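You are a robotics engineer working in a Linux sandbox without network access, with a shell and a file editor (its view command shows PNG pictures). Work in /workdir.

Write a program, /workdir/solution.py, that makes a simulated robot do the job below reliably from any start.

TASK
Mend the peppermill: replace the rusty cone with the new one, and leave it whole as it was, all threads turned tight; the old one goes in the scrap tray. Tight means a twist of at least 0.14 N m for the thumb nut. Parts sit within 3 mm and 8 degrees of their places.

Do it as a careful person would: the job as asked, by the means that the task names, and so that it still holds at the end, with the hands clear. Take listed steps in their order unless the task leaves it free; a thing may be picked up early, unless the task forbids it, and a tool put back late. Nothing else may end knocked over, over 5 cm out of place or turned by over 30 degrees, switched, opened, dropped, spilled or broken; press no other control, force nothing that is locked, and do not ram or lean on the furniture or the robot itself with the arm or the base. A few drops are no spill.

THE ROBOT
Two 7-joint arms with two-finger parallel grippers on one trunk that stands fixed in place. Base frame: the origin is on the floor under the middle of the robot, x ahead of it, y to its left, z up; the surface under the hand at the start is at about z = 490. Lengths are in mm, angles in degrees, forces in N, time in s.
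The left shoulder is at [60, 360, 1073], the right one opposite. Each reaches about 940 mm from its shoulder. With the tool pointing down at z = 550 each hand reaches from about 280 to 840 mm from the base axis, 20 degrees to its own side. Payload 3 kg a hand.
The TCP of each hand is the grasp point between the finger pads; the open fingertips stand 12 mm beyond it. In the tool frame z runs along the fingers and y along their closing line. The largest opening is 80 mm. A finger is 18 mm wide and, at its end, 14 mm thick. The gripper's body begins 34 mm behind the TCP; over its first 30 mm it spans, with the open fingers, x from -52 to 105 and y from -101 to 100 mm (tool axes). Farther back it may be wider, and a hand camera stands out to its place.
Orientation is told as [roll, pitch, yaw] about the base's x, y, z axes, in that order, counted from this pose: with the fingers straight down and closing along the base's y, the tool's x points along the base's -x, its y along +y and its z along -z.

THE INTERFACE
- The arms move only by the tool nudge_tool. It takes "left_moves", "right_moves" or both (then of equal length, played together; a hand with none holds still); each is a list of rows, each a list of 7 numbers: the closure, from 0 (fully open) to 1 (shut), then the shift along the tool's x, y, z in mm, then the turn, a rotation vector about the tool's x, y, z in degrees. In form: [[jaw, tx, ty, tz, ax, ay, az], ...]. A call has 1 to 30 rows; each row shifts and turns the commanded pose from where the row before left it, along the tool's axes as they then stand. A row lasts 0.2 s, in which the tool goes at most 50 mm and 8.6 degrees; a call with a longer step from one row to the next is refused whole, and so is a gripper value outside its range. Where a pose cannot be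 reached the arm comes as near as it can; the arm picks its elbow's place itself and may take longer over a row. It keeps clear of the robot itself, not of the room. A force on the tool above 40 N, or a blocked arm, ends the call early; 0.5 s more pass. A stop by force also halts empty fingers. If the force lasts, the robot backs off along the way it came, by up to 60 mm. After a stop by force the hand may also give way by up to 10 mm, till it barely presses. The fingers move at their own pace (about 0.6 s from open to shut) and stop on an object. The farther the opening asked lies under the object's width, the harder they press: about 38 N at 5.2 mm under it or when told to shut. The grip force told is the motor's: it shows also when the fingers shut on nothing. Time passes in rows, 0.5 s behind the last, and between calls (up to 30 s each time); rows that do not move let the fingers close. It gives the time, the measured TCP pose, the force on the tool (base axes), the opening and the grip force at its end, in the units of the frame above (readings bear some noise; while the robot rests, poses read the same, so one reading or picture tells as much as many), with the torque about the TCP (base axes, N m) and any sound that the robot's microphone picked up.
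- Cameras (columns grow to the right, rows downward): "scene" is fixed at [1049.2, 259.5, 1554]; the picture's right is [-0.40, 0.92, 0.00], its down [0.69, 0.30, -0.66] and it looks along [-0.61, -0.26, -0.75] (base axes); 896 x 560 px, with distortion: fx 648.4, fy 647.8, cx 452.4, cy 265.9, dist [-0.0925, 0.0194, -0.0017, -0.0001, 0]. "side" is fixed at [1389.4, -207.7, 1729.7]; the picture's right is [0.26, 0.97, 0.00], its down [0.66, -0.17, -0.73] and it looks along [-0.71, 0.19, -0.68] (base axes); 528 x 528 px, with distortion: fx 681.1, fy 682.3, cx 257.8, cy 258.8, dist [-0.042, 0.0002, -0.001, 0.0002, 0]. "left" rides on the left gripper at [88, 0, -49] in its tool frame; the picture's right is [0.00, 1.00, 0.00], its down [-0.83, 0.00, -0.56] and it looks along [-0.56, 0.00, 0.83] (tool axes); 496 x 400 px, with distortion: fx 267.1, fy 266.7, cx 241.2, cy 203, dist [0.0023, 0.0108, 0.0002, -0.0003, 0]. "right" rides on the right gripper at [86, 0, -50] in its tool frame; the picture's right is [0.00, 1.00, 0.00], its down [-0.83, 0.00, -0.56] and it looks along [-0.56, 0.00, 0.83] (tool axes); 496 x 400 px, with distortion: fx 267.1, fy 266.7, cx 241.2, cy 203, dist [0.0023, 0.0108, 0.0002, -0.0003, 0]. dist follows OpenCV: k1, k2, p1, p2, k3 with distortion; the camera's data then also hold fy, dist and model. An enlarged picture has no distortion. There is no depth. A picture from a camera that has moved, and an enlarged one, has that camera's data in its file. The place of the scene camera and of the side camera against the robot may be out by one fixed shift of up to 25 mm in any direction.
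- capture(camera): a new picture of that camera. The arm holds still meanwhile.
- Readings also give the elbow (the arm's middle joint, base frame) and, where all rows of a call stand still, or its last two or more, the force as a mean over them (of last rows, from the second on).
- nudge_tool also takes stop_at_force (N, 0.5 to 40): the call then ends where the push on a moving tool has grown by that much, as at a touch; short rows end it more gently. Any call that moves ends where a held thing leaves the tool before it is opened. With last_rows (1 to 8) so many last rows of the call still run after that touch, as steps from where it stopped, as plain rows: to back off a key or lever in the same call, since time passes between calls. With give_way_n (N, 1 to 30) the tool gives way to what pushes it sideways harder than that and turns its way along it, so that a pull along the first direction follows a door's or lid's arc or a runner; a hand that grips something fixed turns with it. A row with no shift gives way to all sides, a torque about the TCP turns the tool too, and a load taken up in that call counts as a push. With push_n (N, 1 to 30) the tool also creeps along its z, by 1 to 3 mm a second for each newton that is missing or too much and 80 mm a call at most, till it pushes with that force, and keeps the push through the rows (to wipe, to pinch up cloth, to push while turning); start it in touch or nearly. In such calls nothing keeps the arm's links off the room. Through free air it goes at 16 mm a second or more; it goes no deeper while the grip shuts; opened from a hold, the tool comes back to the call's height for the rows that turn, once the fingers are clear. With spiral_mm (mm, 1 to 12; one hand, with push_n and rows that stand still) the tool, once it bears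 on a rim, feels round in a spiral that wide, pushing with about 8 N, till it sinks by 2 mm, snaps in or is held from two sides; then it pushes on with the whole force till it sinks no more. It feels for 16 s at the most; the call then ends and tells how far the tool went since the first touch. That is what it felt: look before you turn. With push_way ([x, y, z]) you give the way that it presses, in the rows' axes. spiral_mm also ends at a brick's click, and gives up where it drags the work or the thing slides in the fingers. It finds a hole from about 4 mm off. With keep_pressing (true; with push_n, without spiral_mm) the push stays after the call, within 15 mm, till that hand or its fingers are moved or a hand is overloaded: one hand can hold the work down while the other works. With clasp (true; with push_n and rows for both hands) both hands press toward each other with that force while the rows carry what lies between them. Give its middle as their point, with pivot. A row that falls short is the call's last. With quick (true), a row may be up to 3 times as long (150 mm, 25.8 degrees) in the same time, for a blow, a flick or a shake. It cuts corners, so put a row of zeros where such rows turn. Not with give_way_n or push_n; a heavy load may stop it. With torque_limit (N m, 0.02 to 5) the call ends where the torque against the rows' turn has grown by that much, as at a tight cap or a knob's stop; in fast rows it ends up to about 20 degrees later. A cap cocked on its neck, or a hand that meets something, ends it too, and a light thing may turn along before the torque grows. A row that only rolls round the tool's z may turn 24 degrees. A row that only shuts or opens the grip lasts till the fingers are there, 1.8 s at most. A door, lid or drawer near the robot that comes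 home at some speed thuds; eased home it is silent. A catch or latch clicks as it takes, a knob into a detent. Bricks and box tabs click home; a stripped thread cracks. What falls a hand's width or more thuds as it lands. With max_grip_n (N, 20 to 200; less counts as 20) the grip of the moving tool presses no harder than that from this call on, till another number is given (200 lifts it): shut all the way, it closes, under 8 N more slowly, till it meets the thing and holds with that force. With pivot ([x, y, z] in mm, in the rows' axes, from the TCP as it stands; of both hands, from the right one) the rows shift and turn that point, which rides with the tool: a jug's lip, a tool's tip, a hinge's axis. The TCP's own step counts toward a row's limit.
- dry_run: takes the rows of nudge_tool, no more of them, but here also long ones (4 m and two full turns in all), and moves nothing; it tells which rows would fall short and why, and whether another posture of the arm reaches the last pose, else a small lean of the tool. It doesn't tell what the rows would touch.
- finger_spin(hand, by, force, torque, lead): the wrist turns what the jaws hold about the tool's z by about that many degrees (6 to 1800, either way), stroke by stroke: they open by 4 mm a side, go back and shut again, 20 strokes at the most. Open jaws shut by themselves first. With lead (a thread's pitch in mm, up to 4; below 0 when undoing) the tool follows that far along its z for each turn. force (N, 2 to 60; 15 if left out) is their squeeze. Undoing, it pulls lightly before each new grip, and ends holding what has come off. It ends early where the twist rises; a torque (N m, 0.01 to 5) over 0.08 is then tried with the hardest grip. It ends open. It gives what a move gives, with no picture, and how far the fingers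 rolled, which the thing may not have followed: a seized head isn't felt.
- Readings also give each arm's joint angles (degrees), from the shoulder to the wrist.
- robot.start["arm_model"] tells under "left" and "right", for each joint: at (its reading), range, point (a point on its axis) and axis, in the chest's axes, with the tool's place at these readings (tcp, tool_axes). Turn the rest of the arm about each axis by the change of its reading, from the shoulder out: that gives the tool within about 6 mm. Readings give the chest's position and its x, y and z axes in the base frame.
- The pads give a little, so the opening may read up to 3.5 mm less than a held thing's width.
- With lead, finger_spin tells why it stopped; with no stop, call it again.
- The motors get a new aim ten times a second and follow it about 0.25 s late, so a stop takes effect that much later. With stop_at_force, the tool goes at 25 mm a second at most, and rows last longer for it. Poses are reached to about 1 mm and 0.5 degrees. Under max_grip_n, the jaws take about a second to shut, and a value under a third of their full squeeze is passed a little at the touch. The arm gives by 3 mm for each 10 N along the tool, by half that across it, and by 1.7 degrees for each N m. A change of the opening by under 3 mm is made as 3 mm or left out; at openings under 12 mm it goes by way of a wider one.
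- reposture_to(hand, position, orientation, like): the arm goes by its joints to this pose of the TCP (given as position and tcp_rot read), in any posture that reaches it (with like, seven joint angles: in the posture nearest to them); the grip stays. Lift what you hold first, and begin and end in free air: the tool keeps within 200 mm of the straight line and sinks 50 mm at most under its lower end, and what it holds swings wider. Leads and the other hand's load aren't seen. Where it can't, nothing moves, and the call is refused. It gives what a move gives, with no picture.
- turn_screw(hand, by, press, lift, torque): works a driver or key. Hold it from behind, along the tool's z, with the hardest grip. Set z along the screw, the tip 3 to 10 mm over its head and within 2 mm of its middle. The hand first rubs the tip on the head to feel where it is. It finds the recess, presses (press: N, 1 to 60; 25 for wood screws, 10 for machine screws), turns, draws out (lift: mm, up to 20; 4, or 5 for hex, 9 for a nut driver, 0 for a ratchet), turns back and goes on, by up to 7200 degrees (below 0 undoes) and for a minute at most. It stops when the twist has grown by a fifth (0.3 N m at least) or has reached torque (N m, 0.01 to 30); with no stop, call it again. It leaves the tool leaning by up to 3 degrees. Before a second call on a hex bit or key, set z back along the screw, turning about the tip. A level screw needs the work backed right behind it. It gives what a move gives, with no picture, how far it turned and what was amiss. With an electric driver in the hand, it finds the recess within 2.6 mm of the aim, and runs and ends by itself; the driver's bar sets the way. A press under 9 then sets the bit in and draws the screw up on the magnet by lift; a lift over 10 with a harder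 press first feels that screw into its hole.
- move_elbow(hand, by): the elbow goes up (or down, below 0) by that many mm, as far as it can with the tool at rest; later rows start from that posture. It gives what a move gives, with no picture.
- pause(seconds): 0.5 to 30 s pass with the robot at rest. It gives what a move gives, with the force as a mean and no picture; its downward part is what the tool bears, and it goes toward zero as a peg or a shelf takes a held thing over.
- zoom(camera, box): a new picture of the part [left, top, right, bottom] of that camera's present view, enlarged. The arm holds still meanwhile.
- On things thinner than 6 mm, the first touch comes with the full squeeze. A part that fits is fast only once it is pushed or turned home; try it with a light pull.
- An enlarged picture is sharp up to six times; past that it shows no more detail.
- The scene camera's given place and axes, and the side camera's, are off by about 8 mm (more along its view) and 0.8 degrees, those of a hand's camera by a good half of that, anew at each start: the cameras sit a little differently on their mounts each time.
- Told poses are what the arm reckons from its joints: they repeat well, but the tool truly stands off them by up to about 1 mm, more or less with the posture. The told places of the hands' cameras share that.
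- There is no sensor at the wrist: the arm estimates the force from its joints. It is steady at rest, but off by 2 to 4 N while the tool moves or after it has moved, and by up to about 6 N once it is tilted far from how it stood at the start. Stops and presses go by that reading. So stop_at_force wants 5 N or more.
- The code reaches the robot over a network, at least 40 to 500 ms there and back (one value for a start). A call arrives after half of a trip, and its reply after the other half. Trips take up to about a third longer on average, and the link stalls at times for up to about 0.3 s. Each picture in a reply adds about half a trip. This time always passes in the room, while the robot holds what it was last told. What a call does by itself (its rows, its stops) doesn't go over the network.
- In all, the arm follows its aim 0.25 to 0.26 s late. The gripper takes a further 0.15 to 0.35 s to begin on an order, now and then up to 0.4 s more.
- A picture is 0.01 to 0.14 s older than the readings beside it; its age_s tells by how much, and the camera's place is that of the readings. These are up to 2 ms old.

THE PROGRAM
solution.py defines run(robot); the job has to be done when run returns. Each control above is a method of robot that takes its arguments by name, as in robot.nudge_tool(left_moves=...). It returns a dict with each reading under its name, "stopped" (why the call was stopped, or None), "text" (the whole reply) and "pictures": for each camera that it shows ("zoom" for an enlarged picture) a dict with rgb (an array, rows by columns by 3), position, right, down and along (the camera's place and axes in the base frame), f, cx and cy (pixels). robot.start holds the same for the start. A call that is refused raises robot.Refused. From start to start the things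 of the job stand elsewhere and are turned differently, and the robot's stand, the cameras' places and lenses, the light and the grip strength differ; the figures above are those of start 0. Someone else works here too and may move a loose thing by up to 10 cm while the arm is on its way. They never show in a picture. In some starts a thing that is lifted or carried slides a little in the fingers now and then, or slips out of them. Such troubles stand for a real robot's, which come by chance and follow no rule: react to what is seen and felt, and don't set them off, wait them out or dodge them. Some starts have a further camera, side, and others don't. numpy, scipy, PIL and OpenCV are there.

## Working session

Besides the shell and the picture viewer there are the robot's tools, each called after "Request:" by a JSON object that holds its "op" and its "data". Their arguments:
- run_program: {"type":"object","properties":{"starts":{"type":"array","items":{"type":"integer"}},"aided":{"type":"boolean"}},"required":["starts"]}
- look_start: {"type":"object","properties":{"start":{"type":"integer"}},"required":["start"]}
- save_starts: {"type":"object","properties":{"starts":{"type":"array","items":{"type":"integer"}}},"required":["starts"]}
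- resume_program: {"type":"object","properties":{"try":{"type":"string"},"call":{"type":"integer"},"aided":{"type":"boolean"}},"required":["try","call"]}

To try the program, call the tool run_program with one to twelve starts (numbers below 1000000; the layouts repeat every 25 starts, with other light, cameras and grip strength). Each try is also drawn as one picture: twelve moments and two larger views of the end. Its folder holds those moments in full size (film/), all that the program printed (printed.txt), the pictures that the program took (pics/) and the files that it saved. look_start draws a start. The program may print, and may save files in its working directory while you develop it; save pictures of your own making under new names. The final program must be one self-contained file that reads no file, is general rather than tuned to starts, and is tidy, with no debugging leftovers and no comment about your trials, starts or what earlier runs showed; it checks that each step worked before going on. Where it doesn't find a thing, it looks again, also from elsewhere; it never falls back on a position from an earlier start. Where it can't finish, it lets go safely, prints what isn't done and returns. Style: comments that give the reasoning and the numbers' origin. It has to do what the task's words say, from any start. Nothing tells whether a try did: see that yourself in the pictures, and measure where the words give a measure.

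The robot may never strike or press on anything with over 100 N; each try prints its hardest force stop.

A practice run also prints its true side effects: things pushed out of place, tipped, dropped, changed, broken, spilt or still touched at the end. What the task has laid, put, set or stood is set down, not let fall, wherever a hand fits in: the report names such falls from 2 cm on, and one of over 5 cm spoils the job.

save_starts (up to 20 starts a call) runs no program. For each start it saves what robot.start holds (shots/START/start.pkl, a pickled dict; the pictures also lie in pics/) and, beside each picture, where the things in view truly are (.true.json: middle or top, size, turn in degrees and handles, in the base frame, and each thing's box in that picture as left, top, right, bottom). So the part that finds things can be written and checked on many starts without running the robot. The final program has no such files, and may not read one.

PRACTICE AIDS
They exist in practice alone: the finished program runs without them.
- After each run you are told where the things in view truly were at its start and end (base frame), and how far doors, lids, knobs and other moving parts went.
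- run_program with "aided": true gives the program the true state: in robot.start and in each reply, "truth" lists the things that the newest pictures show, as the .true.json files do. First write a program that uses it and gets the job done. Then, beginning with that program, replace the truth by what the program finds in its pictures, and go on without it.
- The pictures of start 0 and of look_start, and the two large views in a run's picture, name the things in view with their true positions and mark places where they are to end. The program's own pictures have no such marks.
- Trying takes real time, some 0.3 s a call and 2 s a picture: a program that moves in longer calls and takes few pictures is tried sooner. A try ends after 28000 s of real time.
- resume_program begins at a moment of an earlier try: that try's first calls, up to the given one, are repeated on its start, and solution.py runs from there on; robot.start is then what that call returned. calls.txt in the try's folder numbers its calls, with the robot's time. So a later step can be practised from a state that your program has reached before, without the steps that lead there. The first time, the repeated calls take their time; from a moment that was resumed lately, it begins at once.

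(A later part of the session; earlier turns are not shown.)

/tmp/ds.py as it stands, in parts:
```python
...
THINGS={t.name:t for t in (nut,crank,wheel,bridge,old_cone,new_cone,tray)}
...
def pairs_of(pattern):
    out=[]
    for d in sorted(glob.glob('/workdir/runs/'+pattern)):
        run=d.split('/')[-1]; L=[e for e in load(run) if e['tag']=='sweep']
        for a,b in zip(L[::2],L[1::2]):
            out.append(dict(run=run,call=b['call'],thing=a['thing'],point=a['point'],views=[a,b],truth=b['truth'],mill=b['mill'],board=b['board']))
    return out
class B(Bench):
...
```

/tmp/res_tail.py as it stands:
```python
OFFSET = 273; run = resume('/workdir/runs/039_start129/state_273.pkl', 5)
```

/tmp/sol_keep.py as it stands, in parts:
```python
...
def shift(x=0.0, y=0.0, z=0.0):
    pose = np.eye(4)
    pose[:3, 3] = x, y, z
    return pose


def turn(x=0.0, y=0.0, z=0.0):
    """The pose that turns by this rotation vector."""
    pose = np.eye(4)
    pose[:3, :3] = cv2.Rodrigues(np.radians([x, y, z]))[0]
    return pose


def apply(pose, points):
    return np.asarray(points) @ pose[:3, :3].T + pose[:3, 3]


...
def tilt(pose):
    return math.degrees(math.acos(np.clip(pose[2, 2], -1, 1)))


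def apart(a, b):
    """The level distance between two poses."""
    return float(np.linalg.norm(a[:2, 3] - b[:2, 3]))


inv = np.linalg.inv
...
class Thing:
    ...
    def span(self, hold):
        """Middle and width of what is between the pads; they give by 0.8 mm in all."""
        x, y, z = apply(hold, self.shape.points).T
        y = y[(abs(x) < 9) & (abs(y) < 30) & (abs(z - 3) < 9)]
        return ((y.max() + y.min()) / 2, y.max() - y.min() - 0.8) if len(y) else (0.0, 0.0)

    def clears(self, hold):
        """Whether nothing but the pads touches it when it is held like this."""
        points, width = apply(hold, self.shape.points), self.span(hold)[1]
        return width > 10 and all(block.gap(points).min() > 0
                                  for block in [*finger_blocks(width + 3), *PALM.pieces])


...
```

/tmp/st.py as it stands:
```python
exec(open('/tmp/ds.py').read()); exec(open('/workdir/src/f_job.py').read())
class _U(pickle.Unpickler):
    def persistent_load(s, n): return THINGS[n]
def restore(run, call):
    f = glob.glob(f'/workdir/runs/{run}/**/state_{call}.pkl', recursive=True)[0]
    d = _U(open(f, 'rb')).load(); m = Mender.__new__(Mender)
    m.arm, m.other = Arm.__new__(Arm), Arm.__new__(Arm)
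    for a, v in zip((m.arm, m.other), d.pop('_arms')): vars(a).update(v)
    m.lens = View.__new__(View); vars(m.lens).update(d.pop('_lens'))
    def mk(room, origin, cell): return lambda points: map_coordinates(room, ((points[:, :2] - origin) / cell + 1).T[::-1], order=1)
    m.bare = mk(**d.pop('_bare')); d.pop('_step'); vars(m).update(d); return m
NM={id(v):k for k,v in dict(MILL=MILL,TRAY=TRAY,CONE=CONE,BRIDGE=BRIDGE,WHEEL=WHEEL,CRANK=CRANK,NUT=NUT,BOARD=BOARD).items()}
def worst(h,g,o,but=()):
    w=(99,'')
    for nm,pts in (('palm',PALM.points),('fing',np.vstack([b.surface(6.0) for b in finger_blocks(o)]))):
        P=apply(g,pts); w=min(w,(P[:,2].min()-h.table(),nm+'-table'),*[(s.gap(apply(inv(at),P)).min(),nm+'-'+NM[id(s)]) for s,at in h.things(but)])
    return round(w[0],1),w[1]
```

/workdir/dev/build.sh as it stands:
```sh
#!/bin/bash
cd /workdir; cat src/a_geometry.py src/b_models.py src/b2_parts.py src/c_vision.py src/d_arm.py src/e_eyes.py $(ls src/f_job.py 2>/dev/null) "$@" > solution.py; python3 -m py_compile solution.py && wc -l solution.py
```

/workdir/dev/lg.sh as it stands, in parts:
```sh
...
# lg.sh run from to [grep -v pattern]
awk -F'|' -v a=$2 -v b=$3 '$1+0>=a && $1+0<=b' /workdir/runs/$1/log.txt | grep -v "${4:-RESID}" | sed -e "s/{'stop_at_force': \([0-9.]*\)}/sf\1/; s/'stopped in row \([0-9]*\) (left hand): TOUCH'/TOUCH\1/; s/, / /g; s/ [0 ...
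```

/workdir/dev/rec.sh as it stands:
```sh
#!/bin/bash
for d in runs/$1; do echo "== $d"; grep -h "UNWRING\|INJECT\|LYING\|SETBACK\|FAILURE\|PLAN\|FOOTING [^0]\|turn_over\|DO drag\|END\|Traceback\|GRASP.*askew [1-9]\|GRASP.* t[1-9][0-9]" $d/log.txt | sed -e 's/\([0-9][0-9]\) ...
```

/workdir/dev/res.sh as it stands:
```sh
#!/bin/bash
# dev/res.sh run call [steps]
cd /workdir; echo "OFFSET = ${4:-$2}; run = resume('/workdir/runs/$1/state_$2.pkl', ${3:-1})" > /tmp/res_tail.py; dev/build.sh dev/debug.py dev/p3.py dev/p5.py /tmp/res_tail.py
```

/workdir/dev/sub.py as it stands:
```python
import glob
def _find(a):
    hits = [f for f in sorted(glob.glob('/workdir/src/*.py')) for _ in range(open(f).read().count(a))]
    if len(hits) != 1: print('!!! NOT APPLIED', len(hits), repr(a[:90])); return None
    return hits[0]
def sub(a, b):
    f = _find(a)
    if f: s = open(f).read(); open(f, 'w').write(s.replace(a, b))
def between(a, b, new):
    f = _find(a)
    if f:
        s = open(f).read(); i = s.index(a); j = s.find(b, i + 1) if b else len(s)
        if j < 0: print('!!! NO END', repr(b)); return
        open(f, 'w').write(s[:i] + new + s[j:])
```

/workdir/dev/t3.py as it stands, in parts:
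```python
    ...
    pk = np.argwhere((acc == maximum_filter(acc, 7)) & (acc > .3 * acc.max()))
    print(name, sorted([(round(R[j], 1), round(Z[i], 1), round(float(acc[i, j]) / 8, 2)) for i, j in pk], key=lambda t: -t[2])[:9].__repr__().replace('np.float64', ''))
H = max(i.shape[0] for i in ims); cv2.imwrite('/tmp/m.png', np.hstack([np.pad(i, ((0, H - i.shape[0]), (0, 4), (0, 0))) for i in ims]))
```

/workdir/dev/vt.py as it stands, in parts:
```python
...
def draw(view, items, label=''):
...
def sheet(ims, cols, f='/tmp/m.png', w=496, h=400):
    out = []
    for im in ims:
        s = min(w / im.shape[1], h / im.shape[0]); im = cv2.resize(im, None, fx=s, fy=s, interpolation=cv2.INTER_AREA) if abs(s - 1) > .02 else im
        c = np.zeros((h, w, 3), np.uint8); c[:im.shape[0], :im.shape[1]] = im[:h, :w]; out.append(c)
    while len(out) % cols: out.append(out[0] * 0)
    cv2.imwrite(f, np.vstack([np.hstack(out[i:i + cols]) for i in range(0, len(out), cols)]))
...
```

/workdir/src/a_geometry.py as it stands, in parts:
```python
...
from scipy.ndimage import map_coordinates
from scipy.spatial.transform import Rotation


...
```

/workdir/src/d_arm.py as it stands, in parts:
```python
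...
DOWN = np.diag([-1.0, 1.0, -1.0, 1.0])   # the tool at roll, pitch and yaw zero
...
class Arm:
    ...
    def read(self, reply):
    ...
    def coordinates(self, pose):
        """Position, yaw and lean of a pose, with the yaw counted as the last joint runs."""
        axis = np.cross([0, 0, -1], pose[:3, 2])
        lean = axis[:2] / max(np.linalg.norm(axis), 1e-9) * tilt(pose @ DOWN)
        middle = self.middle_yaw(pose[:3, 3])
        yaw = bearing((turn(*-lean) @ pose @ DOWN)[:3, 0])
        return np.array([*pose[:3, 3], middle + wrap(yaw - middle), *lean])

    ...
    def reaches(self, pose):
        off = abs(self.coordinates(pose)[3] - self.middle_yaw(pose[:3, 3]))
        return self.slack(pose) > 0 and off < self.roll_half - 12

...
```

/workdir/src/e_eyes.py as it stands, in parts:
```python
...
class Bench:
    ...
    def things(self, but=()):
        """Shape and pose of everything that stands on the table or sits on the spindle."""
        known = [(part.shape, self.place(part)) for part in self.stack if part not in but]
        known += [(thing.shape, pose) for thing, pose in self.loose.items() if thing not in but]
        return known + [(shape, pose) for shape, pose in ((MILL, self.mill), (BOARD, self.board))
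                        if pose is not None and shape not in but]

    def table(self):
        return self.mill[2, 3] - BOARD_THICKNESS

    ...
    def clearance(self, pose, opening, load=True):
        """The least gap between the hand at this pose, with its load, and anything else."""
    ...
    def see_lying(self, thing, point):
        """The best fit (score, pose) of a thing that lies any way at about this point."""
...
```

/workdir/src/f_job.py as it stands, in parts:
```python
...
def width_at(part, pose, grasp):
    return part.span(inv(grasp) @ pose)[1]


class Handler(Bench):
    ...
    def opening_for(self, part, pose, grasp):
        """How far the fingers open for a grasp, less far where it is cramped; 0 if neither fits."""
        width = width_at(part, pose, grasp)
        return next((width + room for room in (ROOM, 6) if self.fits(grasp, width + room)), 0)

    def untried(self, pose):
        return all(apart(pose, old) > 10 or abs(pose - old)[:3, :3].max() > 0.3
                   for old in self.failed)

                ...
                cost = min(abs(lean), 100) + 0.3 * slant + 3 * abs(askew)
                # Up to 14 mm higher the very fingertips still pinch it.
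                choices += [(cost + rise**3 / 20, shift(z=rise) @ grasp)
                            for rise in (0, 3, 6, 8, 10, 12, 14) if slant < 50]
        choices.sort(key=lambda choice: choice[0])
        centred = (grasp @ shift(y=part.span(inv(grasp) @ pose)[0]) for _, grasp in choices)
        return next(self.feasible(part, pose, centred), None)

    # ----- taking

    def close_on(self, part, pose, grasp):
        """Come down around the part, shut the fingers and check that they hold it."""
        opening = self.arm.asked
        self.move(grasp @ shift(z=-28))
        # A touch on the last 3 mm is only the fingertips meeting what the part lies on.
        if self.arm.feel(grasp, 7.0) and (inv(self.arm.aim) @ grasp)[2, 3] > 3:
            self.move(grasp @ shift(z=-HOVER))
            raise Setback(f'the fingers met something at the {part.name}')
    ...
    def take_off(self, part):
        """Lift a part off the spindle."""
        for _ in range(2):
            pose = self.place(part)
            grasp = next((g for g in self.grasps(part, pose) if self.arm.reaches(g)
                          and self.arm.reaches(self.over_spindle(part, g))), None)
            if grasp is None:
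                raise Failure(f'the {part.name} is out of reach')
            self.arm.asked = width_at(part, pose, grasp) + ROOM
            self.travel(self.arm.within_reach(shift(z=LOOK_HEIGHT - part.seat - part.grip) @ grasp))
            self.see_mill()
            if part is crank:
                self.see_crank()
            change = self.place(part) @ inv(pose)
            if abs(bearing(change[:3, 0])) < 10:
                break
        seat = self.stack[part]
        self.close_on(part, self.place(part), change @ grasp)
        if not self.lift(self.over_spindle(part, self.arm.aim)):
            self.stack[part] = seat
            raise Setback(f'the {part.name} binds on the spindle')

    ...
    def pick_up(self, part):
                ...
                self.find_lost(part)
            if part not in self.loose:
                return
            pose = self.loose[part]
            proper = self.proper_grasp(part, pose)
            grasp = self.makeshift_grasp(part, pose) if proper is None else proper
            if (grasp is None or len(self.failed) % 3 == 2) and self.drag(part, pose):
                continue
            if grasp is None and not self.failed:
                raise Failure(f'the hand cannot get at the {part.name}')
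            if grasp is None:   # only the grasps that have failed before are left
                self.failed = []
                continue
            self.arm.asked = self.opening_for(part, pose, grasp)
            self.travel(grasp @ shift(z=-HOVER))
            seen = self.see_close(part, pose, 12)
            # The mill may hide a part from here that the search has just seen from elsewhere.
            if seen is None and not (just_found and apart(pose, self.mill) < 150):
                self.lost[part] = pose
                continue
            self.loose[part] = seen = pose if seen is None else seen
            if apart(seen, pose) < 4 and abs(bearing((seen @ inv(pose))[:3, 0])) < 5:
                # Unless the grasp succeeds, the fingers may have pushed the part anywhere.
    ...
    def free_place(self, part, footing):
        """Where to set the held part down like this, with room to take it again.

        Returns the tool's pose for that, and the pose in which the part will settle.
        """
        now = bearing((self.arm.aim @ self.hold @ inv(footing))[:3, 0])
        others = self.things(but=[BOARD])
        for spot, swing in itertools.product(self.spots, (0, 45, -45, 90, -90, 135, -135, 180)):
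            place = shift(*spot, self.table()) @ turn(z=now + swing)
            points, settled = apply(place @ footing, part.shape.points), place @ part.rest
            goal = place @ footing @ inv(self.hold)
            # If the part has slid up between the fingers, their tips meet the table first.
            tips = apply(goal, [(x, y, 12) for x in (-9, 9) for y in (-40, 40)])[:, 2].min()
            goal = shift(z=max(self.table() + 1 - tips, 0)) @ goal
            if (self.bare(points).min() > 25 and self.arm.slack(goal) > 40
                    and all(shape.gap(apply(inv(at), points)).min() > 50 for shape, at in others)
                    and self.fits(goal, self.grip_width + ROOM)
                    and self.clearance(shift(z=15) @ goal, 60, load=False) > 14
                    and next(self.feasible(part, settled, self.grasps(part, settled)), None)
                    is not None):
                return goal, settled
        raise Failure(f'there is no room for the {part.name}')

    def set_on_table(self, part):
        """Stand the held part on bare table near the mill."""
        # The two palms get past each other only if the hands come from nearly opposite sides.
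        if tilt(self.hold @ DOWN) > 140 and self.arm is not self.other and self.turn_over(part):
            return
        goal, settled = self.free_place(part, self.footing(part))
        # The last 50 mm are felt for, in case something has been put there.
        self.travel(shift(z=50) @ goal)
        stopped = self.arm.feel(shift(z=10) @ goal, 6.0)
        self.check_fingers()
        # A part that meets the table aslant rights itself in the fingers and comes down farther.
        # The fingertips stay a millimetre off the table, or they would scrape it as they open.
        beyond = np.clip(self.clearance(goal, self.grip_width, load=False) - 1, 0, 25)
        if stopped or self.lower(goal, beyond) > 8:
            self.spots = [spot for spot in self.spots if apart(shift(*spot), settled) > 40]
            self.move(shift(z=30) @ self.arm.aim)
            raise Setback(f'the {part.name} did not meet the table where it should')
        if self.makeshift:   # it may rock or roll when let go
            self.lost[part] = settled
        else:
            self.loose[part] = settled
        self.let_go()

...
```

```bash
cd /workdir && dev/rec.sh 045_start177 170 | tail -12; grep -n -B7 -A3 "force on the tool above\|over 40\|40 N\|overload" runs/045_start198/log.txt | grep -v "SEE\|SWIVEL\|RESID" | sed -e "s/{'stop_at_force': //; s/  */ /g; s/J \[[-0-9, ]*\]//" | cut -c1-330 | head -20; cat > /tmp/t2.py <<'E'
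exec(open('/tmp/st.py').read())
P=pairs_of('045_start177')[-1:]+pairs_of('045_start185')[-1:]
ims=[]
for p in P:
    b=B(p); s,pose=b.see_lying(THINGS[p['thing']],p['point'])
    print(p['call'],s,ypr(pose), ypr(inv(p['mill'])@pose))
    for v in b.V: ims.append(draw(v,[(THINGS[p['thing']].shape,pose)],str(p['call'])))
sheet(ims,4,w=400,h=320)
E
python3 /tmp/t2.py
```

```text
277|747 LYING new cone at [941. -74. 798.] score 0.39 [915 -61 793 y96.5 t55.8] gap 0.2 truth [783, 61, 896] tilt 113 off [ 150.9 -120.8 -90.5] 13s
281|765 LYING new cone at [613. -18. 792.] score 0.15 [562 -10 776 y120.5 t13.1] gap -3.3 truth [783, 61, 896] tilt 113 off [-216.7 -68.9 -98. ] 12s
285|784 LYING new cone at [865. 281. 792.] score 0.15 [849 279 821 y82.5 t137.4] gap 0.1 truth [783, 61, 896] tilt 113 off [ 81. 216.2 -90.9] 16s
291|806 LYING new cone at [638. -43. 792.] score 0.28 [675 -52 812 y6.5 t76.3] gap -1.7 truth [783, 61, 896] tilt 113 off [-104.8 -134.6 -78.3] 10s
295|824 LYING new cone at [603. 251. 792.] score 0.16 [611 269 789 y-165.6 t104.3] gap -0.4 truth [783, 61, 896] tilt 113 off [-176.9 229.1 -112.1] 14s
299|842 LYING new cone at [922. -36. 792.] score 0.21 [848 -16 799 y113.4 t63.4] gap 0.0 truth [783, 61, 896] tilt 113 off [ 83.3 -70.1 -86.9] 14s
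303|859 LYING new cone at [701. -99. 801.] score 0.15 [706 -128 803 y-168.4 t44.8] gap -1.5 truth [783, 61, 896] tilt 113 off [ -79. -174.8 -76.7] 10s
303|859 PLAN proper_grasp none 0.0
303|859 PLAN makeshift_grasp none 6.5
303|859 DO drag new cone
303|859 FAILURE the hand cannot get at the new cone
305|879 END rss 193 cpu 273 real 798
238-156|309 FOOTING 0
239-157|315 N19 [572.4, 266.3, 832.7] [0.1, 0.4, -174.5] F [1.1, -1.1, -0.8] Tz -0.19 o 27.4 37.8  
242-158|317 N9 6.0} [572.4, 266.0, 792.7] [0.1, 0.4, -174.5] F [0.0, -0.6, -1.6] Tz 0.06 o 27.4 38.1  
243-159|319 N7 6.0} [572.9, 266.0, 783.7] [0.1, 0.5, -175.0] F [1.8, -1.3, 1.6] Tz -0.04 o 27.4 37.9  
244-159|319 CONTACT -inf
245:160|320 N1 [572.6, 266.0, 782.4] [0.1, 0.5, -174.9] F [1.1, -1.7, -0.6] Tz -0.12 o 41.3 0.1  ['stopped in row 1 (left hand): the force on the tool passed its limit at 40 N (the readings are from after the stop); the commanded pose is now the measured one']
246-161|322 N5 [572.7, 265.7, 837.2] [0.1, 0.5, -174.9] F [0.8, -0.6, -0.5] Tz -0.22 o 41.3 0.0  
247-161|322 STEP scrap
248-162|326 N17 [784.5, 78.7, 1021.8] [-0.1, -0.1, -174.7] F [0.9, -0.1, -0.4] Tz -0.16 o 28.3 0.1  
303 0.15167919341387529 [ 706.95 -128.97  803.67 -168.43   44.77] [-154.74  118.13   19.57   83.58   44.77]
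377 0.5527414960288847 [722.68  75.72 901.53 -82.37  90.05] [  -3.66   13.09  117.13 -170.13   90.05]
```

View /tmp/m.png

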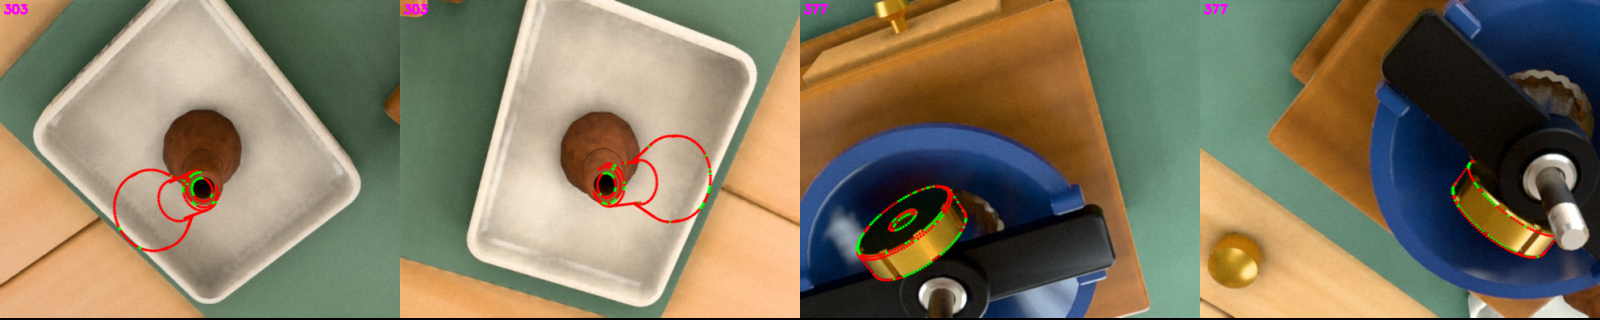

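```bash
cd /workdir && dev/rec.sh 045_start177 150 | grep "new cone" | tail -22 | head -12; ls runs/045_start180/state* | tail -3; cat > /tmp/t5.py <<'E'
exec(open('/tmp/st.py').read())
import glob
for run,part in (('044_start172',wheel),('045_start180',wheel),('045_start185',wheel),('045_start177',new_cone)):
    call=max(int(f.split('_')[-1][:-4]) for f in glob.glob(f'/workdir/runs/{run}/state_*'))
    m=restore(run,call); pose=m.loose[part]; print(run,call,ypr(inv(m.mill)@pose))
    rng=np.random.default_rng(0); best=[]
    (point,skews),=part.handles
    near=[(s,at) for s,at in m.things() if apart(at,m.mill)<120]
    m.things=lambda but=(): near
    t=time.time()
    while time.time()-t<50:
        skew=rng.uniform(0,360); lean=rng.uniform(-180,180); ask=rng.uniform(-20,20); rise=rng.uniform(0,16); dx=rng.uniform(-8,8)
        g=pose@shift(*point)@turn(z=skew)@turn(y=lean)@DOWN@turn(x=ask)
        if tilt(g@DOWN)>55: continue
        g=shift(z=rise)@g@shift(x=dx); c,w=part.span(inv(g)@pose)
        if w<(34 if part is wheel else 12): continue
        g=g@shift(y=c)
        if not part.clears(inv(g)@pose): continue
        gap=worst(m,g,w+5); best.append((gap[0],gap[1],round(w,1),round(skew),round(lean),round(ask),round(rise),round(dx),round(tilt(g@DOWN)),m.arm.reaches(g)))
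    best.sort(reverse=True); print(len(best))
    for b in best[:5]: print('  ',b)
E
python3 /tmp/t5.py 2>&1 | sed 's/np.float64//g; s/np.True_/T/g'
```

```text
32|76 LYING new cone at [710. 182. 792.] score 0.55 [707 186 784 y108.0 t0] gap 0.0 truth [708, 185, 806] tilt 0 off [-0.8 1.3 0.4] 26s
225|552 INJECT new cone 8 of 13 at [ -7.92 16 222]
227|557 SETBACK the new cone slipped out of the fingers
237|572 LYING new cone at [771. 55. 948.] score 0.18 [759 -19 899 y150.4 t37] gap 1.3 truth [783, 61, 896] tilt 113 off [-19.8 -67.7 21. ] 11s
241|590 LYING new cone at [ 635. -115. 792.] score 0.20 [654 -129 814 y88.5 t118.2] gap -1.4 truth [783, 61, 896] tilt 113 off [-108.9 -190.2 -91.6] 1
245|608 LYING new cone at [791. 92. 896.] score 0.37 [773 79 904 y29.1 t111.9] gap 0.0 truth [783, 61, 896] tilt 113 off [-0.2 0.5 0.3] 14s
249|626 LYING new cone at [783. 61. 896.] score 0.41 [773 79 904 y27.7 t112.1] gap -0.1 truth [783, 61, 896] tilt 113 off [-0.2 0.3 0.2] 20s
253|642 LYING new cone at [809. 35. 896.] score 0.42 [773 79 905 y27.1 t112.3] gap 0.2 truth [783, 61, 896] tilt 113 off [-0.1 0.6 1.1] 17s
257|659 LYING new cone at [783. 62. 897.] score 0.42 [773 79 904 y27.6 t112.1] gap -0.1 truth [783, 61, 896] tilt 113 off [-0.1 0.3 0.5] 15s
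261|677 LYING new cone at [734. 74. 896.] score 0.29 [791 116 915 y-83.7 t129.8] gap -1.9 truth [783, 61, 896] tilt 113 off [-8.5 53.3 5.1] 16s
265|695 LYING new cone at [752. 17. 896.] score 0.18 [706 -33 901 y103.1 t135.2] gap -0.2 truth [783, 61, 896] tilt 113 off [-61.1 -92.5 -10.3] 15s
269|713 LYING new cone at [724. 119. 792.] score 0.00 [697 78 790 y108.1 t90.3] gap -17.1 truth [783, 61, 896] tilt 113 off [ -64.3 24.3 -105.2] 14s
runs/045_start180/state_119.pkl
runs/045_start180/state_134.pkl
044_start172 136 [ -3.25  30.06 108.61   7.01  36.36]
14839
   ((-0.5), 'fing-BRIDGE', (34.3), 257, -47, 0, 16, -4, 13, T)
   ((-0.9), 'fing-MILL', (34.6), 271, -76, 9, 11, -4, 40, T)
   ((-1.0), 'fing-BRIDGE', (34.6), 85, 68, -4, 13, 4, 33, T)
   ((-1.1), 'fing-MILL', (34.7), 91, 76, -13, 13, 3, 41, T)
   ((-1.1), 'fing-BRIDGE', (34.6), 84, 70, -15, 15, 2, 38, T)
045_start180 134 [-11.78  27.93 108.4  -19.85  33.8 ]
15463
   ((-0.1), 'fing-MILL', (35.2), 113, 62, 3, 13, 3, 32, T)
   ((-0.1), 'fing-BRIDGE', (35.1), 286, -61, -9, 15, -1, 32, T)
   ((-0.4), 'fing-MILL', (35.1), 286, -53, -6, 13, -1, 26, T)
   ((-0.9), 'fing-BRIDGE', (34.5), 113, 68, 7, 13, 4, 37, T)
   ((-1.0), 'fing-MILL', (34.7), 111, 17, 9, 15, 1, 15, np.False_)
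045_start185 377 [ -3.66  13.09 116.32   9.87  90.05]
14029
   ((1.0), 'palm-MILL', (34.6), 294, 116, -20, 13, 5, 24, T)
   ((0.6), 'palm-MILL', (35.1), 103, -124, 11, 15, -2, 33, np.False_)
   ((0.1), 'palm-MILL', (34.3), 279, 123, -4, 15, 2, 33, np.False_)
   ((-0.0), 'palm-MILL', (34.2), 285, 105, -13, 14, 6, 14, T)
   ((-0.0), 'fing-BRIDGE', (35.2), 283, 120, -10, 12, 2, 30, np.False_)
045_start177 303 [ 23.08  -9.66 121.4  -48.32 112.32]
16500
   ((0.1), 'fing-MILL', (14.4), 345, -123, -8, 13, -4, 24, T)
   ((-0.2), 'palm-MILL', (13.8), 356, -109, 0, 15, -4, 25, T)
   ((-0.2), 'palm-MILL', (13.3), 329, -112, -17, 15, -2, 17, T)
   ((-0.3), 'fing-MILL', (14.6), 343, -117, -9, 13, -1, 22, T)
   ((-0.4), 'palm-MILL', (12.8), 353, -130, 2, 13, -7, 25, T)
```

```bash
cd /workdir && sed -n 75,187p src/a_geometry.py
```

```text
# --------------------------------------------------------------------------------------- shapes

def segment(a, b, step):
    """Points and directions along a straight edge."""
    count = max(1, round(np.linalg.norm(b - a) / step))
    return a + (np.arange(count)[:, None] + 0.5) / count * (b - a), np.tile(b - a, (count, 1))


class Lathe:
    """A turned body. Its profile lists (radius, height) upward; rings are its sharp edges."""

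    def __init__(self, profile, rings, bore=-99.0, at=(0.0, 0.0), outline=True):
        self.radii, self.heights = np.array(profile, float).T
        self.bores = np.broadcast_to(bore, len(profile))
        self.rings, self.outline = rings, outline
        self.at = np.array([*at, 0.0])

    def gap(self, points):
        """Roughly the distance of points from the body; below zero inside it."""
        x, y, z = np.moveaxis(points - self.at, -1, 0)
        r = np.hypot(x, y)
        return np.maximum.reduce([r - np.interp(z, self.heights, self.radii),
                                  np.interp(z, self.heights, self.bores) - r,
                                  self.heights[0] - z, z - self.heights[-1]])

    def _arc(self, radius, height, a):
        return (self.at + np.c_[radius * np.cos(a), radius * np.sin(a), 0 * a + height],
                np.c_[-np.sin(a), np.cos(a), 0 * a])

    def _circle(self, radius, height, step):
        count = max(8, int(2 * np.pi * radius / step))
        return self._arc(radius, height, np.linspace(0, 2 * np.pi, count, endpoint=False))

    def surface(self, step):
        count = 2 + int((self.heights[-1] - self.heights[0]) / step)
        heights = np.linspace(self.heights[0], self.heights[-1], count)
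        return np.vstack([self._circle(np.interp(z, self.heights, self.radii), z, step)[0]
                          for z in heights])

    def edges(self, eye, step):
        """Points and directions of the rings, and of the outline as seen from the eye."""
        found = [self._circle(radius, height, step) for radius, height in self.rings]
        if not self.outline:
            return found
        x, y, z = eye - self.at
        toward, slopes = math.atan2(y, x), np.diff(self.radii) / np.diff(self.heights)
        # The line of sight grazes each face of the profile this far round from the eye's side.
        grazes = np.arccos(np.clip((self.radii[1:] + slopes * (z - self.heights[1:]))
                                   / max(math.hypot(x, y), 1e-6), -1, 1))
        for k, side in itertools.product(range(len(slopes)), (-1, 1)):
            ends = np.c_[self.radii, self.heights][k:k + 2]
            if 0 < grazes[k] < np.pi:
                a = toward + side * grazes[k]
                found.append(segment(*(self.at + [r * np.cos(a), r * np.sin(a), h]
                                       for r, h in ends), step))
            # From one face to the next, the outline runs along the corner between them.
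            radius, height = ends[0]
            if k and slopes[k] < slopes[k - 1] and (radius, height) not in self.rings:
                a = np.arange(*sorted(grazes[k - 1:k + 1]), step / radius)
                found.append(self._arc(radius, height, toward + side * a))
        return found


class Block:
    """A box between two corners; lines lists its sharp edges as pairs of end points."""

    def __init__(self, low, high, lines=()):
        self.low, self.high = np.minimum(low, high), np.maximum(low, high)
        self.lines = np.array(lines, float)

    def gap(self, points):
        return np.maximum(self.low - points, points - self.high).max(axis=-1)

    def surface(self, step):
        ticks = [np.linspace(a, b, 2 + int((b - a) / step)) for a, b in zip(self.low, self.high)]
        points = np.stack(np.meshgrid(*ticks), -1).reshape(-1, 3)
        return points[self.gap(points) > -1e-6]

    def edges(self, eye, step):
        return [segment(a, b, step) for a, b in self.lines]


class Shape:
    """A thing as a set of pieces; step is the spacing of the points taken along its edges."""

    def __init__(self, step, *pieces):
        self.step, self.pieces = step, pieces
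        self.round = len(pieces) == 1
        self.points = np.vstack([piece.surface(min(4 * step, 8.0)) for piece in pieces])
        self.middle = (self.points.min(axis=0) + self.points.max(axis=0)) / 2
        self.size = float(np.linalg.norm(self.points - self.middle, axis=1).max())

    def gap(self, points):
        return np.min([piece.gap(points) for piece in self.pieces], axis=0)

    def hides(self, points, eye):
        """Which points the shape hides from the eye, all in the shape's own frame."""
        rays = eye - points
        length = np.linalg.norm(rays, axis=1, keepdims=True)
        rays = rays / length
        # Each ray is probed inside the shape's bounding ball, most finely near its start.
        nearest = ((self.middle - points) * rays).sum(axis=1, keepdims=True)
        first = np.clip(nearest - self.size, 0.4, length)
        last = np.clip(nearest + self.size, 0.4, length)
        t = first + (last - first) * np.linspace(0, 1, 24) ** 1.5
        return (self.gap(points[:, None] + t[..., None] * rays[:, None]) < -0.2).any(axis=1)

    def edges(self, eye, coarse=1.0):
        """Points and directions of the edges that can be seen from the eye."""
        found = [e for piece in self.pieces for e in piece.edges(eye, self.step * coarse)]
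        points, directions = (np.vstack(column) for column in zip(*found))
        seen = ~self.hides(points, eye)
        return points[seen], directions[seen]
```

```bash
cd /workdir && cp -r src /tmp/src_before_tight && cat > /tmp/ed.py <<'E'
exec(open('/workdir/dev/sub.py').read())
sub("from scipy.spatial.transform import Rotation\n", "from scipy.optimize import differential_evolution\nfrom scipy.spatial.transform import Rotation\n")
sub('''    # ----- taking
''', '''    def tight_grasp(self, part, pose):
        """The roomiest pinch with the last 2 mm of the fingertips, as in the hopper; or None.

        The model of the hand is on the large side, so 2 mm too little are worth a gentle try.
        """
        handle = pose @ shift(*part.handles[0][0])
        width = width_at(part, pose, handle @ DOWN)

        def grasp_at(x):
            skew, lean, askew, aside, rise = x
            grasp = shift(z=rise) @ handle @ turn(z=skew) @ turn(y=lean) @ DOWN @ turn(x=askew)
            return grasp @ shift(aside, part.span(inv(grasp) @ pose)[0])

        def lack(x):
            grasp = grasp_at(x)
            if tilt(grasp @ DOWN) > 50 or not (self.arm.reaches(grasp) and self.untried(grasp)):
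                return 100 + tilt(grasp @ DOWN)
            bite = width_at(part, pose, grasp @ shift(z=-2))
            room = min(self.clearance(grasp @ shift(z=-back), width + 6, load=False)
                       for back in (0, 15))
            return 2 * max(abs(bite - width) - 1, 0) - room

        ranges = [(0, 360), (-180, 180), (-20, 20), (-7, 7), (0, 18)]
        best = differential_evolution(lack, ranges, seed=0, maxiter=50, polish=False)
        return grasp_at(best.x) if best.fun < 2 else None

    # ----- taking
''')
sub('''            if grasp is None and not self.failed:
                raise Failure''', '''            if grasp is None:
                grasp = self.tight_grasp(part, pose)
            if grasp is None and not self.failed:
                raise Failure''')
sub("            self.arm.asked = self.opening_for(part, pose, grasp)\n", "            self.arm.asked = self.opening_for(part, pose, grasp) or width_at(part, pose, grasp) + 6\n")
sub("goal = shift(z=max(self.table() + 1 - tips, 0)) @ goal", "goal = shift(z=max(self.table() + 2 - tips, 0)) @ goal")
sub('''        # The fingertips stay a millimetre off the table, or they would scrape it as they open.
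        beyond = np.clip(self.clearance(goal, self.grip_width, load=False) - 1, 0, 25)''', '''        # The fingertips stay 2 mm off the table, or they would scrape it as they open.
        beyond = np.clip(self.clearance(goal, self.grip_width, load=False) - 2, 0, 25)''')
E
python3 /tmp/ed.py; cat > /tmp/t5.py <<'E'
exec(open('/tmp/st.py').read())
import glob
for run,part in (('044_start172',wheel),('045_start180',wheel),('045_start185',wheel),('045_start177',new_cone)):
    call=max(int(f.split('_')[-1][:-4]) for f in glob.glob(f'/workdir/runs/{run}/state_*'))
    m=restore(run,call); pose=m.loose[part]; print(run,call,ypr(inv(m.mill)@pose))
    t=time.time(); g=m.tight_grasp(part,pose)
    if g is None: print('none',time.time()-t); continue
    w=width_at(part,pose,g)
    print(m.arm.coordinates(g), 'rel', (inv(m.mill)@g)[:3,3], w, [worst(m,g@shift(z=-b),w+6) for b in (0,8,15,28,55)], 'hold', apply(inv(g)@pose,part.handles[0][0]), '%.0fs'%(time.time()-t))
E
python3 /tmp/t5.py 2>&1 | sed 's/np.float64//g; s/np.True_/T/g'
```

```text
044_start172 136 [ -3.25  30.06 108.61   7.01  36.36]
[748.44 145.28 911.52   0.96  -8.78 -35.88] rel [ -0.69  27.17 127.12] 34.96888998974954 [((-0.9), 'fing-BRIDGE'), ((-0.5), 'fing-MILL'), ((0.9), 'fing-MILL'), ((11.3), 'fing-MILL'), ((31.9), 'fing-MILL')] hold [ 8.3  -0.04 12.09] 26s
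045_start180 134 [-11.78  27.93 108.4  -19.85  33.8 ]
[783.44 152.95 911.73 -17.07 -19.55 -21.33] rel [ -7.39  24.16 127.59] 34.88430752494764 [((1.2), 'fing-BRIDGE'), ((2.6), 'fing-MILL'), ((3.2), 'fing-MILL'), ((12.3), 'fing-MILL'), ((31.2), 'fing-WHEEL')] hold [ 7.93 -0.09 13.25] 23s
045_start185 377 [ -3.66  13.09 116.32   9.87  90.05]
[ 712.96   75.49  915.85 -175.06   -5.03   23.53] rel [ -4.27  22.79 131.46] 34.22664911693032 [((1.1), 'palm-MILL'), ((0.2), 'palm-MILL'), ((5.5), 'fing-BRIDGE'), ((10.4), 'fing-BRIDGE'), ((15.0), 'fing-MILL')] hold [10.44  0.12 11.96] 25s
045_start177 303 [ 23.08  -9.66 121.4  -48.32 112.32]
[787.36  44.69 905.89 -61.9    0.61 -20.2 ] rel [-14.42 -12.   121.8 ] 13.491406273408543 [((1.0), 'fing-MILL'), ((-1.1), 'palm-MILL'), ((1.0), 'palm-MILL'), ((1.5), 'fing-MILL'), ((1.5), 'fing-MILL')] hold [ 3.67 -0.97 15.29] 28s
```

```bash
cd /workdir && dev/res.sh 044_start172 136 1
```

```text
2195 solution.py
```

Request:
{"op": "resume_program", "data": {"try": "044_start172", "call": 136, "aided": true}}

```text
start 172: the program ran to its end; ended at 457 s after 52 calls; force stops 0; side effects: none; picture: runs/046_start172/film.png
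truly, at the start (base frame, mm): peppermill middle [770.0, 148.0, 866.0], turned -83.0 degrees; new cone middle [770.0, 343.0, 806.0], turned -66.0 degrees; mill bridge middle [775.0, 149.0, 908.0], turned -83.0 degrees; setting wheel middle [775.0, 149.0, 921.0], turned -83.0 degrees; mill crank middle [779.0, 108.0, 946.0], turned -83.0 degrees; thumb nut middle [775.0, 149.0, 951.0], turned -83.0 degrees; rusty cone middle [775.0, 149.0, 894.0], turned -83.0 degrees; scrap tray top [725.0, -28.0, 788.0], turned -90.0 degrees; scrap tray middle [725.0, -28.0, 795.0], turned -90.0 degrees
truly, at the end (base frame, mm): peppermill middle [770.0, 148.0, 866.0], turned -83.0 degrees; new cone middle [770.0, 343.0, 806.0], turned -66.0 degrees; mill bridge middle [776.0, 149.0, 908.0], turned -83.0 degrees; setting wheel middle [583.0, 101.0, 775.0], turned -113.0 degrees; mill crank middle [559.0, 256.0, 789.0], turned -173.0 degrees; thumb nut middle [599.0, 181.0, 781.0], turned 171.0 degrees; rusty cone middle [775.0, 149.0, 894.0], turned -82.0 degrees; scrap tray top [725.0, -28.0, 788.0], turned -90.0 degrees
Trying again: the fingers met something at the setting wheel.
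resumed steps done
```

```bash
cd /workdir && cat > dev/brief.sh <<'E'
#!/bin/bash
grep -v "SEE\|SWIVEL\|RESID" runs/$1/log.txt | sed -e "s/{'stop_at_force': //; s/  */ /g; s/Tz [-0-9.]* //; s/J \[[-0-9, ]*\]//; s/stopped in row//; s/(left hand)//" | cut -c1-${2:-190}
E
chmod +x dev/brief.sh; dev/brief.sh 046_start172 | head -42;  dev/res.sh 045_start180 134 1
```

```text
136|0 STEP park setting wheel
136|0 DO pick_up setting wheel
136|0 PLAN proper_grasp none 0.0
136|0 PLAN makeshift_grasp none 31.5
136|0 DO drag setting wheel
137|326 N30 [716.2, 152.8, 955.6] [-11.0, -35.5, 4.5] F [0.3, -0.7, 1.8] o 40.0 0.1  
138|326 GRASP setting wheel [746.44 142.26 892.43 y103.7 t35.7] tool [748.82 145.11 910.98 0.97 -8.67 -36.49] askew 71 truth [748.0, 143.0, 896.0] tilt 143 off [ 1.3 -0.2 0.5]
139|328 N4 [732.3, 148.7, 933.4] [-10.7, -36.0, 4.3] F [0.3, -0.7, 0.8] o 40.0 0.0  
140|330 N7 7.0} [745.5, 145.7, 917.2] [-10.6, -36.1, 4.3] F [1.4, 0.3, 2.1] o 40.0 0.1  [' 7 : TOUCH']
141|332 N5 [716.1, 152.6, 954.1] [-10.8, -36.3, 4.7] F [-0.5, -0.7, -0.2] o 40.0 0.1  
141|332 SETBACK the fingers met something at the setting wheel
141|332 DO pick_up setting wheel
141|332 DO find_lost setting wheel
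142|333 N1 [716.2, 152.5, 954.1] [-10.8, -36.3, 4.7] F [-0.5, -0.7, -0.2] o 40.0 0.0  
143|336 N14 [775.1, 149.0, 1022.2] [0.1, -0.2, -16.5] F [-0.1, 0.1, 0.7] o 40.0 0.0  
145|336 DO search setting wheel
146|339 N8 [746.6, 142.0, 1084.2] [0.1, -0.3, -17.3] F [0.8, 1.4, 0.2] o 40.0 0.1  
148|341 N8 [748.8, 115.7, 1037.8] [0.1, -0.1, -19.4] F [-0.5, -0.3, 0.9] o 40.0 0.1  
150|346 N22 [748.9, 115.5, 1037.7] [-0.1, 0.1, -139.3] F [0.0, 1.3, -1.0] o 40.0 0.1  
151|346 LYING setting wheel at [749. 116. 896.] score 0.56 [745.56 142.36 893.13 y113.3 t36.4] gap -0.1 truth [748.0, 143.0, 896.0] tilt 144 off [ 0.5 -0. 1.2] 8s
151|346 PLAN proper_grasp none 0.0
151|346 PLAN makeshift_grasp none 25.3
151|346 DO drag setting wheel
152|380 N17 [709.4, 139.4, 949.2] [5.3, 48.2, -167.1] F [1.2, 0.3, 3.0] o 40.0 0.1  
153|380 GRASP setting wheel [745.27 141.85 892.94 y111.4 t36.7] tool [ 750.16 143.89 912.23 -170.62 2.73 -48.34] askew 85 truth [748.0, 143.0, 896.0] tilt 144 off [ 0.2 -0.6 0.9]
154|382 N4 [729.1, 142.7, 930.5] [6.7, 48.0, -167.4] F [0.2, 0.1, 1.8] o 40.0 0.2  
155|384 N7 7.0} [750.1, 143.6, 912.6] [6.7, 48.0, -167.4] F [-1.0, 0.2, 3.3] o 40.0 0.0  
156|385 N2 [750.0, 143.5, 912.5] [6.6, 48.1, -167.6] F [-0.5, 0.6, 3.9] o 40.2 0.4  
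157|386 N1 [749.7, 143.4, 912.4] [6.6, 48.0, -168.1] F [-3.0, -0.5, 1.8] o 34.0 34.1  
158|388 N7 10.0} [729.3, 142.9, 930.9] [6.6, 48.1, -168.1] F [-0.4, 0.1, -1.5] o 34.0 34.2  
159|388 HOLD setting wheel [ -4.13 0.02 8.35 81.9 -84.73 10.63] -> [ -4.2 0.48 8.9 72.71 -85.4 1.47]
159|388 DO set_on_table setting wheel
159|388 FOOTING 39
160|394 N22 [602.8, 97.6, 851.8] [0.2, 46.5, 142.6] F [-0.2, -0.2, 0.2] o 34.0 33.5  
161|396 N10 6.0} [603.6, 98.0, 811.6] [0.2, 46.5, 142.6] F [0.6, -0.7, 1.3] o 34.0 33.7  
162|399 N12 6.0} [602.9, 98.1, 800.4] [0.2, 46.5, 142.6] F [0.7, -0.5, 0.5] o 33.8 34.3  [' 9 : TOUCH']
162|399 CONTACT -0.85
163|400 N1 [602.9, 98.1, 800.5] [0.2, 46.5, 142.6] F [0.7, -0.6, 1.1] o 47.8 0.0  
164|401 N5 [603.4, 98.0, 855.7] [0.2, 46.5, 142.6] F [-0.8, 0.1, 0.3] o 47.8 0.1  
164|401 DO pick_up setting wheel
164|401 DO find_lost setting wheel
165|403 N1 [603.4, 98.1, 855.7] [0.2, 46.5, 142.6] F [-0.7, 0.1, 0.4] o 39.7 0.0  
2195 solution.py
```

Request:
{"op": "resume_program", "data": {"try": "045_start180", "call": 134, "aided": true}}

```text
start 180: the program ran to its end; ended at 457 s after 50 calls; force stops 0; side effects: none; picture: runs/047_start180/film.png
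truly, at the start (base frame, mm): peppermill middle [805.0, 151.0, 866.0], turned -110.0 degrees; new cone middle [724.0, 280.0, 806.0], turned -92.0 degrees; mill bridge middle [809.0, 149.0, 908.0], turned -110.0 degrees; setting wheel middle [809.0, 149.0, 921.0], turned -110.0 degrees; mill crank middle [796.0, 111.0, 946.0], turned -110.0 degrees; thumb nut middle [809.0, 149.0, 951.0], turned -110.0 degrees; rusty cone middle [810.0, 149.0, 894.0], turned -110.0 degrees; scrap tray top [677.0, -27.0, 788.0], turned -92.0 degrees; scrap tray middle [677.0, -27.0, 795.0], turned -92.0 degrees
truly, at the end (base frame, mm): peppermill middle [804.0, 153.0, 866.0], turned -109.0 degrees; new cone middle [724.0, 280.0, 806.0], turned -92.0 degrees; mill bridge middle [809.0, 150.0, 908.0], turned -109.0 degrees; setting wheel middle [555.0, 86.0, 775.0], turned -124.0 degrees; mill crank middle [565.0, 316.0, 789.0], turned 72.0 degrees; thumb nut middle [553.0, 181.0, 781.0], turned 145.0 degrees; rusty cone middle [809.0, 151.0, 894.0], turned -110.0 degrees; scrap tray top [677.0, -27.0, 788.0], turned -92.0 degrees
resumed steps done
```

```bash
cd /workdir && dev/brief.sh 047_start180 | grep "GRASP\|SETBACK\|LYING\|FOOT"; dev/res.sh 045_start185 377 1
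```

```text
136|344 GRASP setting wheel [778.52 150.06 892.35 y50.9 t33.0] tool [783.23 153. 911.61 -17.03 -19.54 -22.17] askew 57 truth [781.0, 149.0, 896.0] tilt 34 off [0.2 1.3 0.5]
142|353 FOOTING 21
154|379 LYING setting wheel at [551. 88. 792.] score 0.63 [554.17 86.29 770.14 y178.4 t0.0] gap 0.0 truth [554.0, 85.0, 775.0] tilt 0 off [0.2 1.3 0.1] 10s
168|418 LYING setting wheel at [552. 88. 792.] score 0.64 [553.87 86.43 770.14 y14.6 t0.0] gap 0.0 truth [554.0, 85.0, 775.0] tilt 0 off [-0.1 1.4 0.1] 10s
170|428 GRASP setting wheel [553.65 85.70 769.79 y59.6 t0.1] tool [ 553.65 85.68 783.29 -150.4 0.08 0. ] askew 0 truth [554.0, 85.0, 775.0] tilt 0 off [-0.4 0.7 -0.2]
176|437 FOOTING 0
2195 solution.py
```

Request:
{"op": "resume_program", "data": {"try": "045_start185", "call": 377, "aided": true}}

```text
start 185: the program ran to its end; ended at 1235 s after 113 calls; force stops 0; side effects: none; picture: runs/048_start185/film.png
truly, at the start (base frame, mm): peppermill middle [731.0, 78.0, 866.0], turned -92.0 degrees; new cone middle [741.0, 366.0, 782.0], turned 141.0 degrees; mill bridge middle [736.0, 78.0, 908.0], turned -92.0 degrees; setting wheel middle [736.0, 78.0, 921.0], turned -92.0 degrees; mill crank middle [734.0, 38.0, 946.0], turned -92.0 degrees; thumb nut middle [736.0, 78.0, 951.0], turned -92.0 degrees; rusty cone middle [736.0, 78.0, 894.0], turned -92.0 degrees; scrap tray top [678.0, -46.0, 788.0], turned -92.0 degrees; scrap tray middle [678.0, -46.0, 795.0], turned -92.0 degrees; green work board middle [759.0, 109.0, 777.0], turned -92.0 degrees
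truly, at the end (base frame, mm): peppermill middle [738.0, 76.0, 866.0], turned -90.0 degrees; new cone middle [743.0, 76.0, 894.0], turned 173.0 degrees; mill bridge middle [743.0, 75.0, 908.0], turned -90.0 degrees; setting wheel middle [743.0, 76.0, 921.0], turned -3.0 degrees; mill crank middle [520.0, 191.0, 789.0], turned 179.0 degrees; thumb nut middle [560.0, 110.0, 781.0], turned 5.0 degrees; rusty cone middle [679.0, -46.0, 810.0], turned -72.0 degrees; scrap tray top [678.0, -46.0, 788.0], turned -92.0 degrees; green work board middle [759.0, 109.0, 777.0], turned -92.0 degrees
truly, parts that move: white mailer left front ear turns from 90 (shut) to 0 (open) degrees: -0 at the start, -0 to -0 on the way, -0 at the end
Trying again: the mill had been moved.
Trying again: the fingers did not close on the setting wheel.
resumed steps done
```

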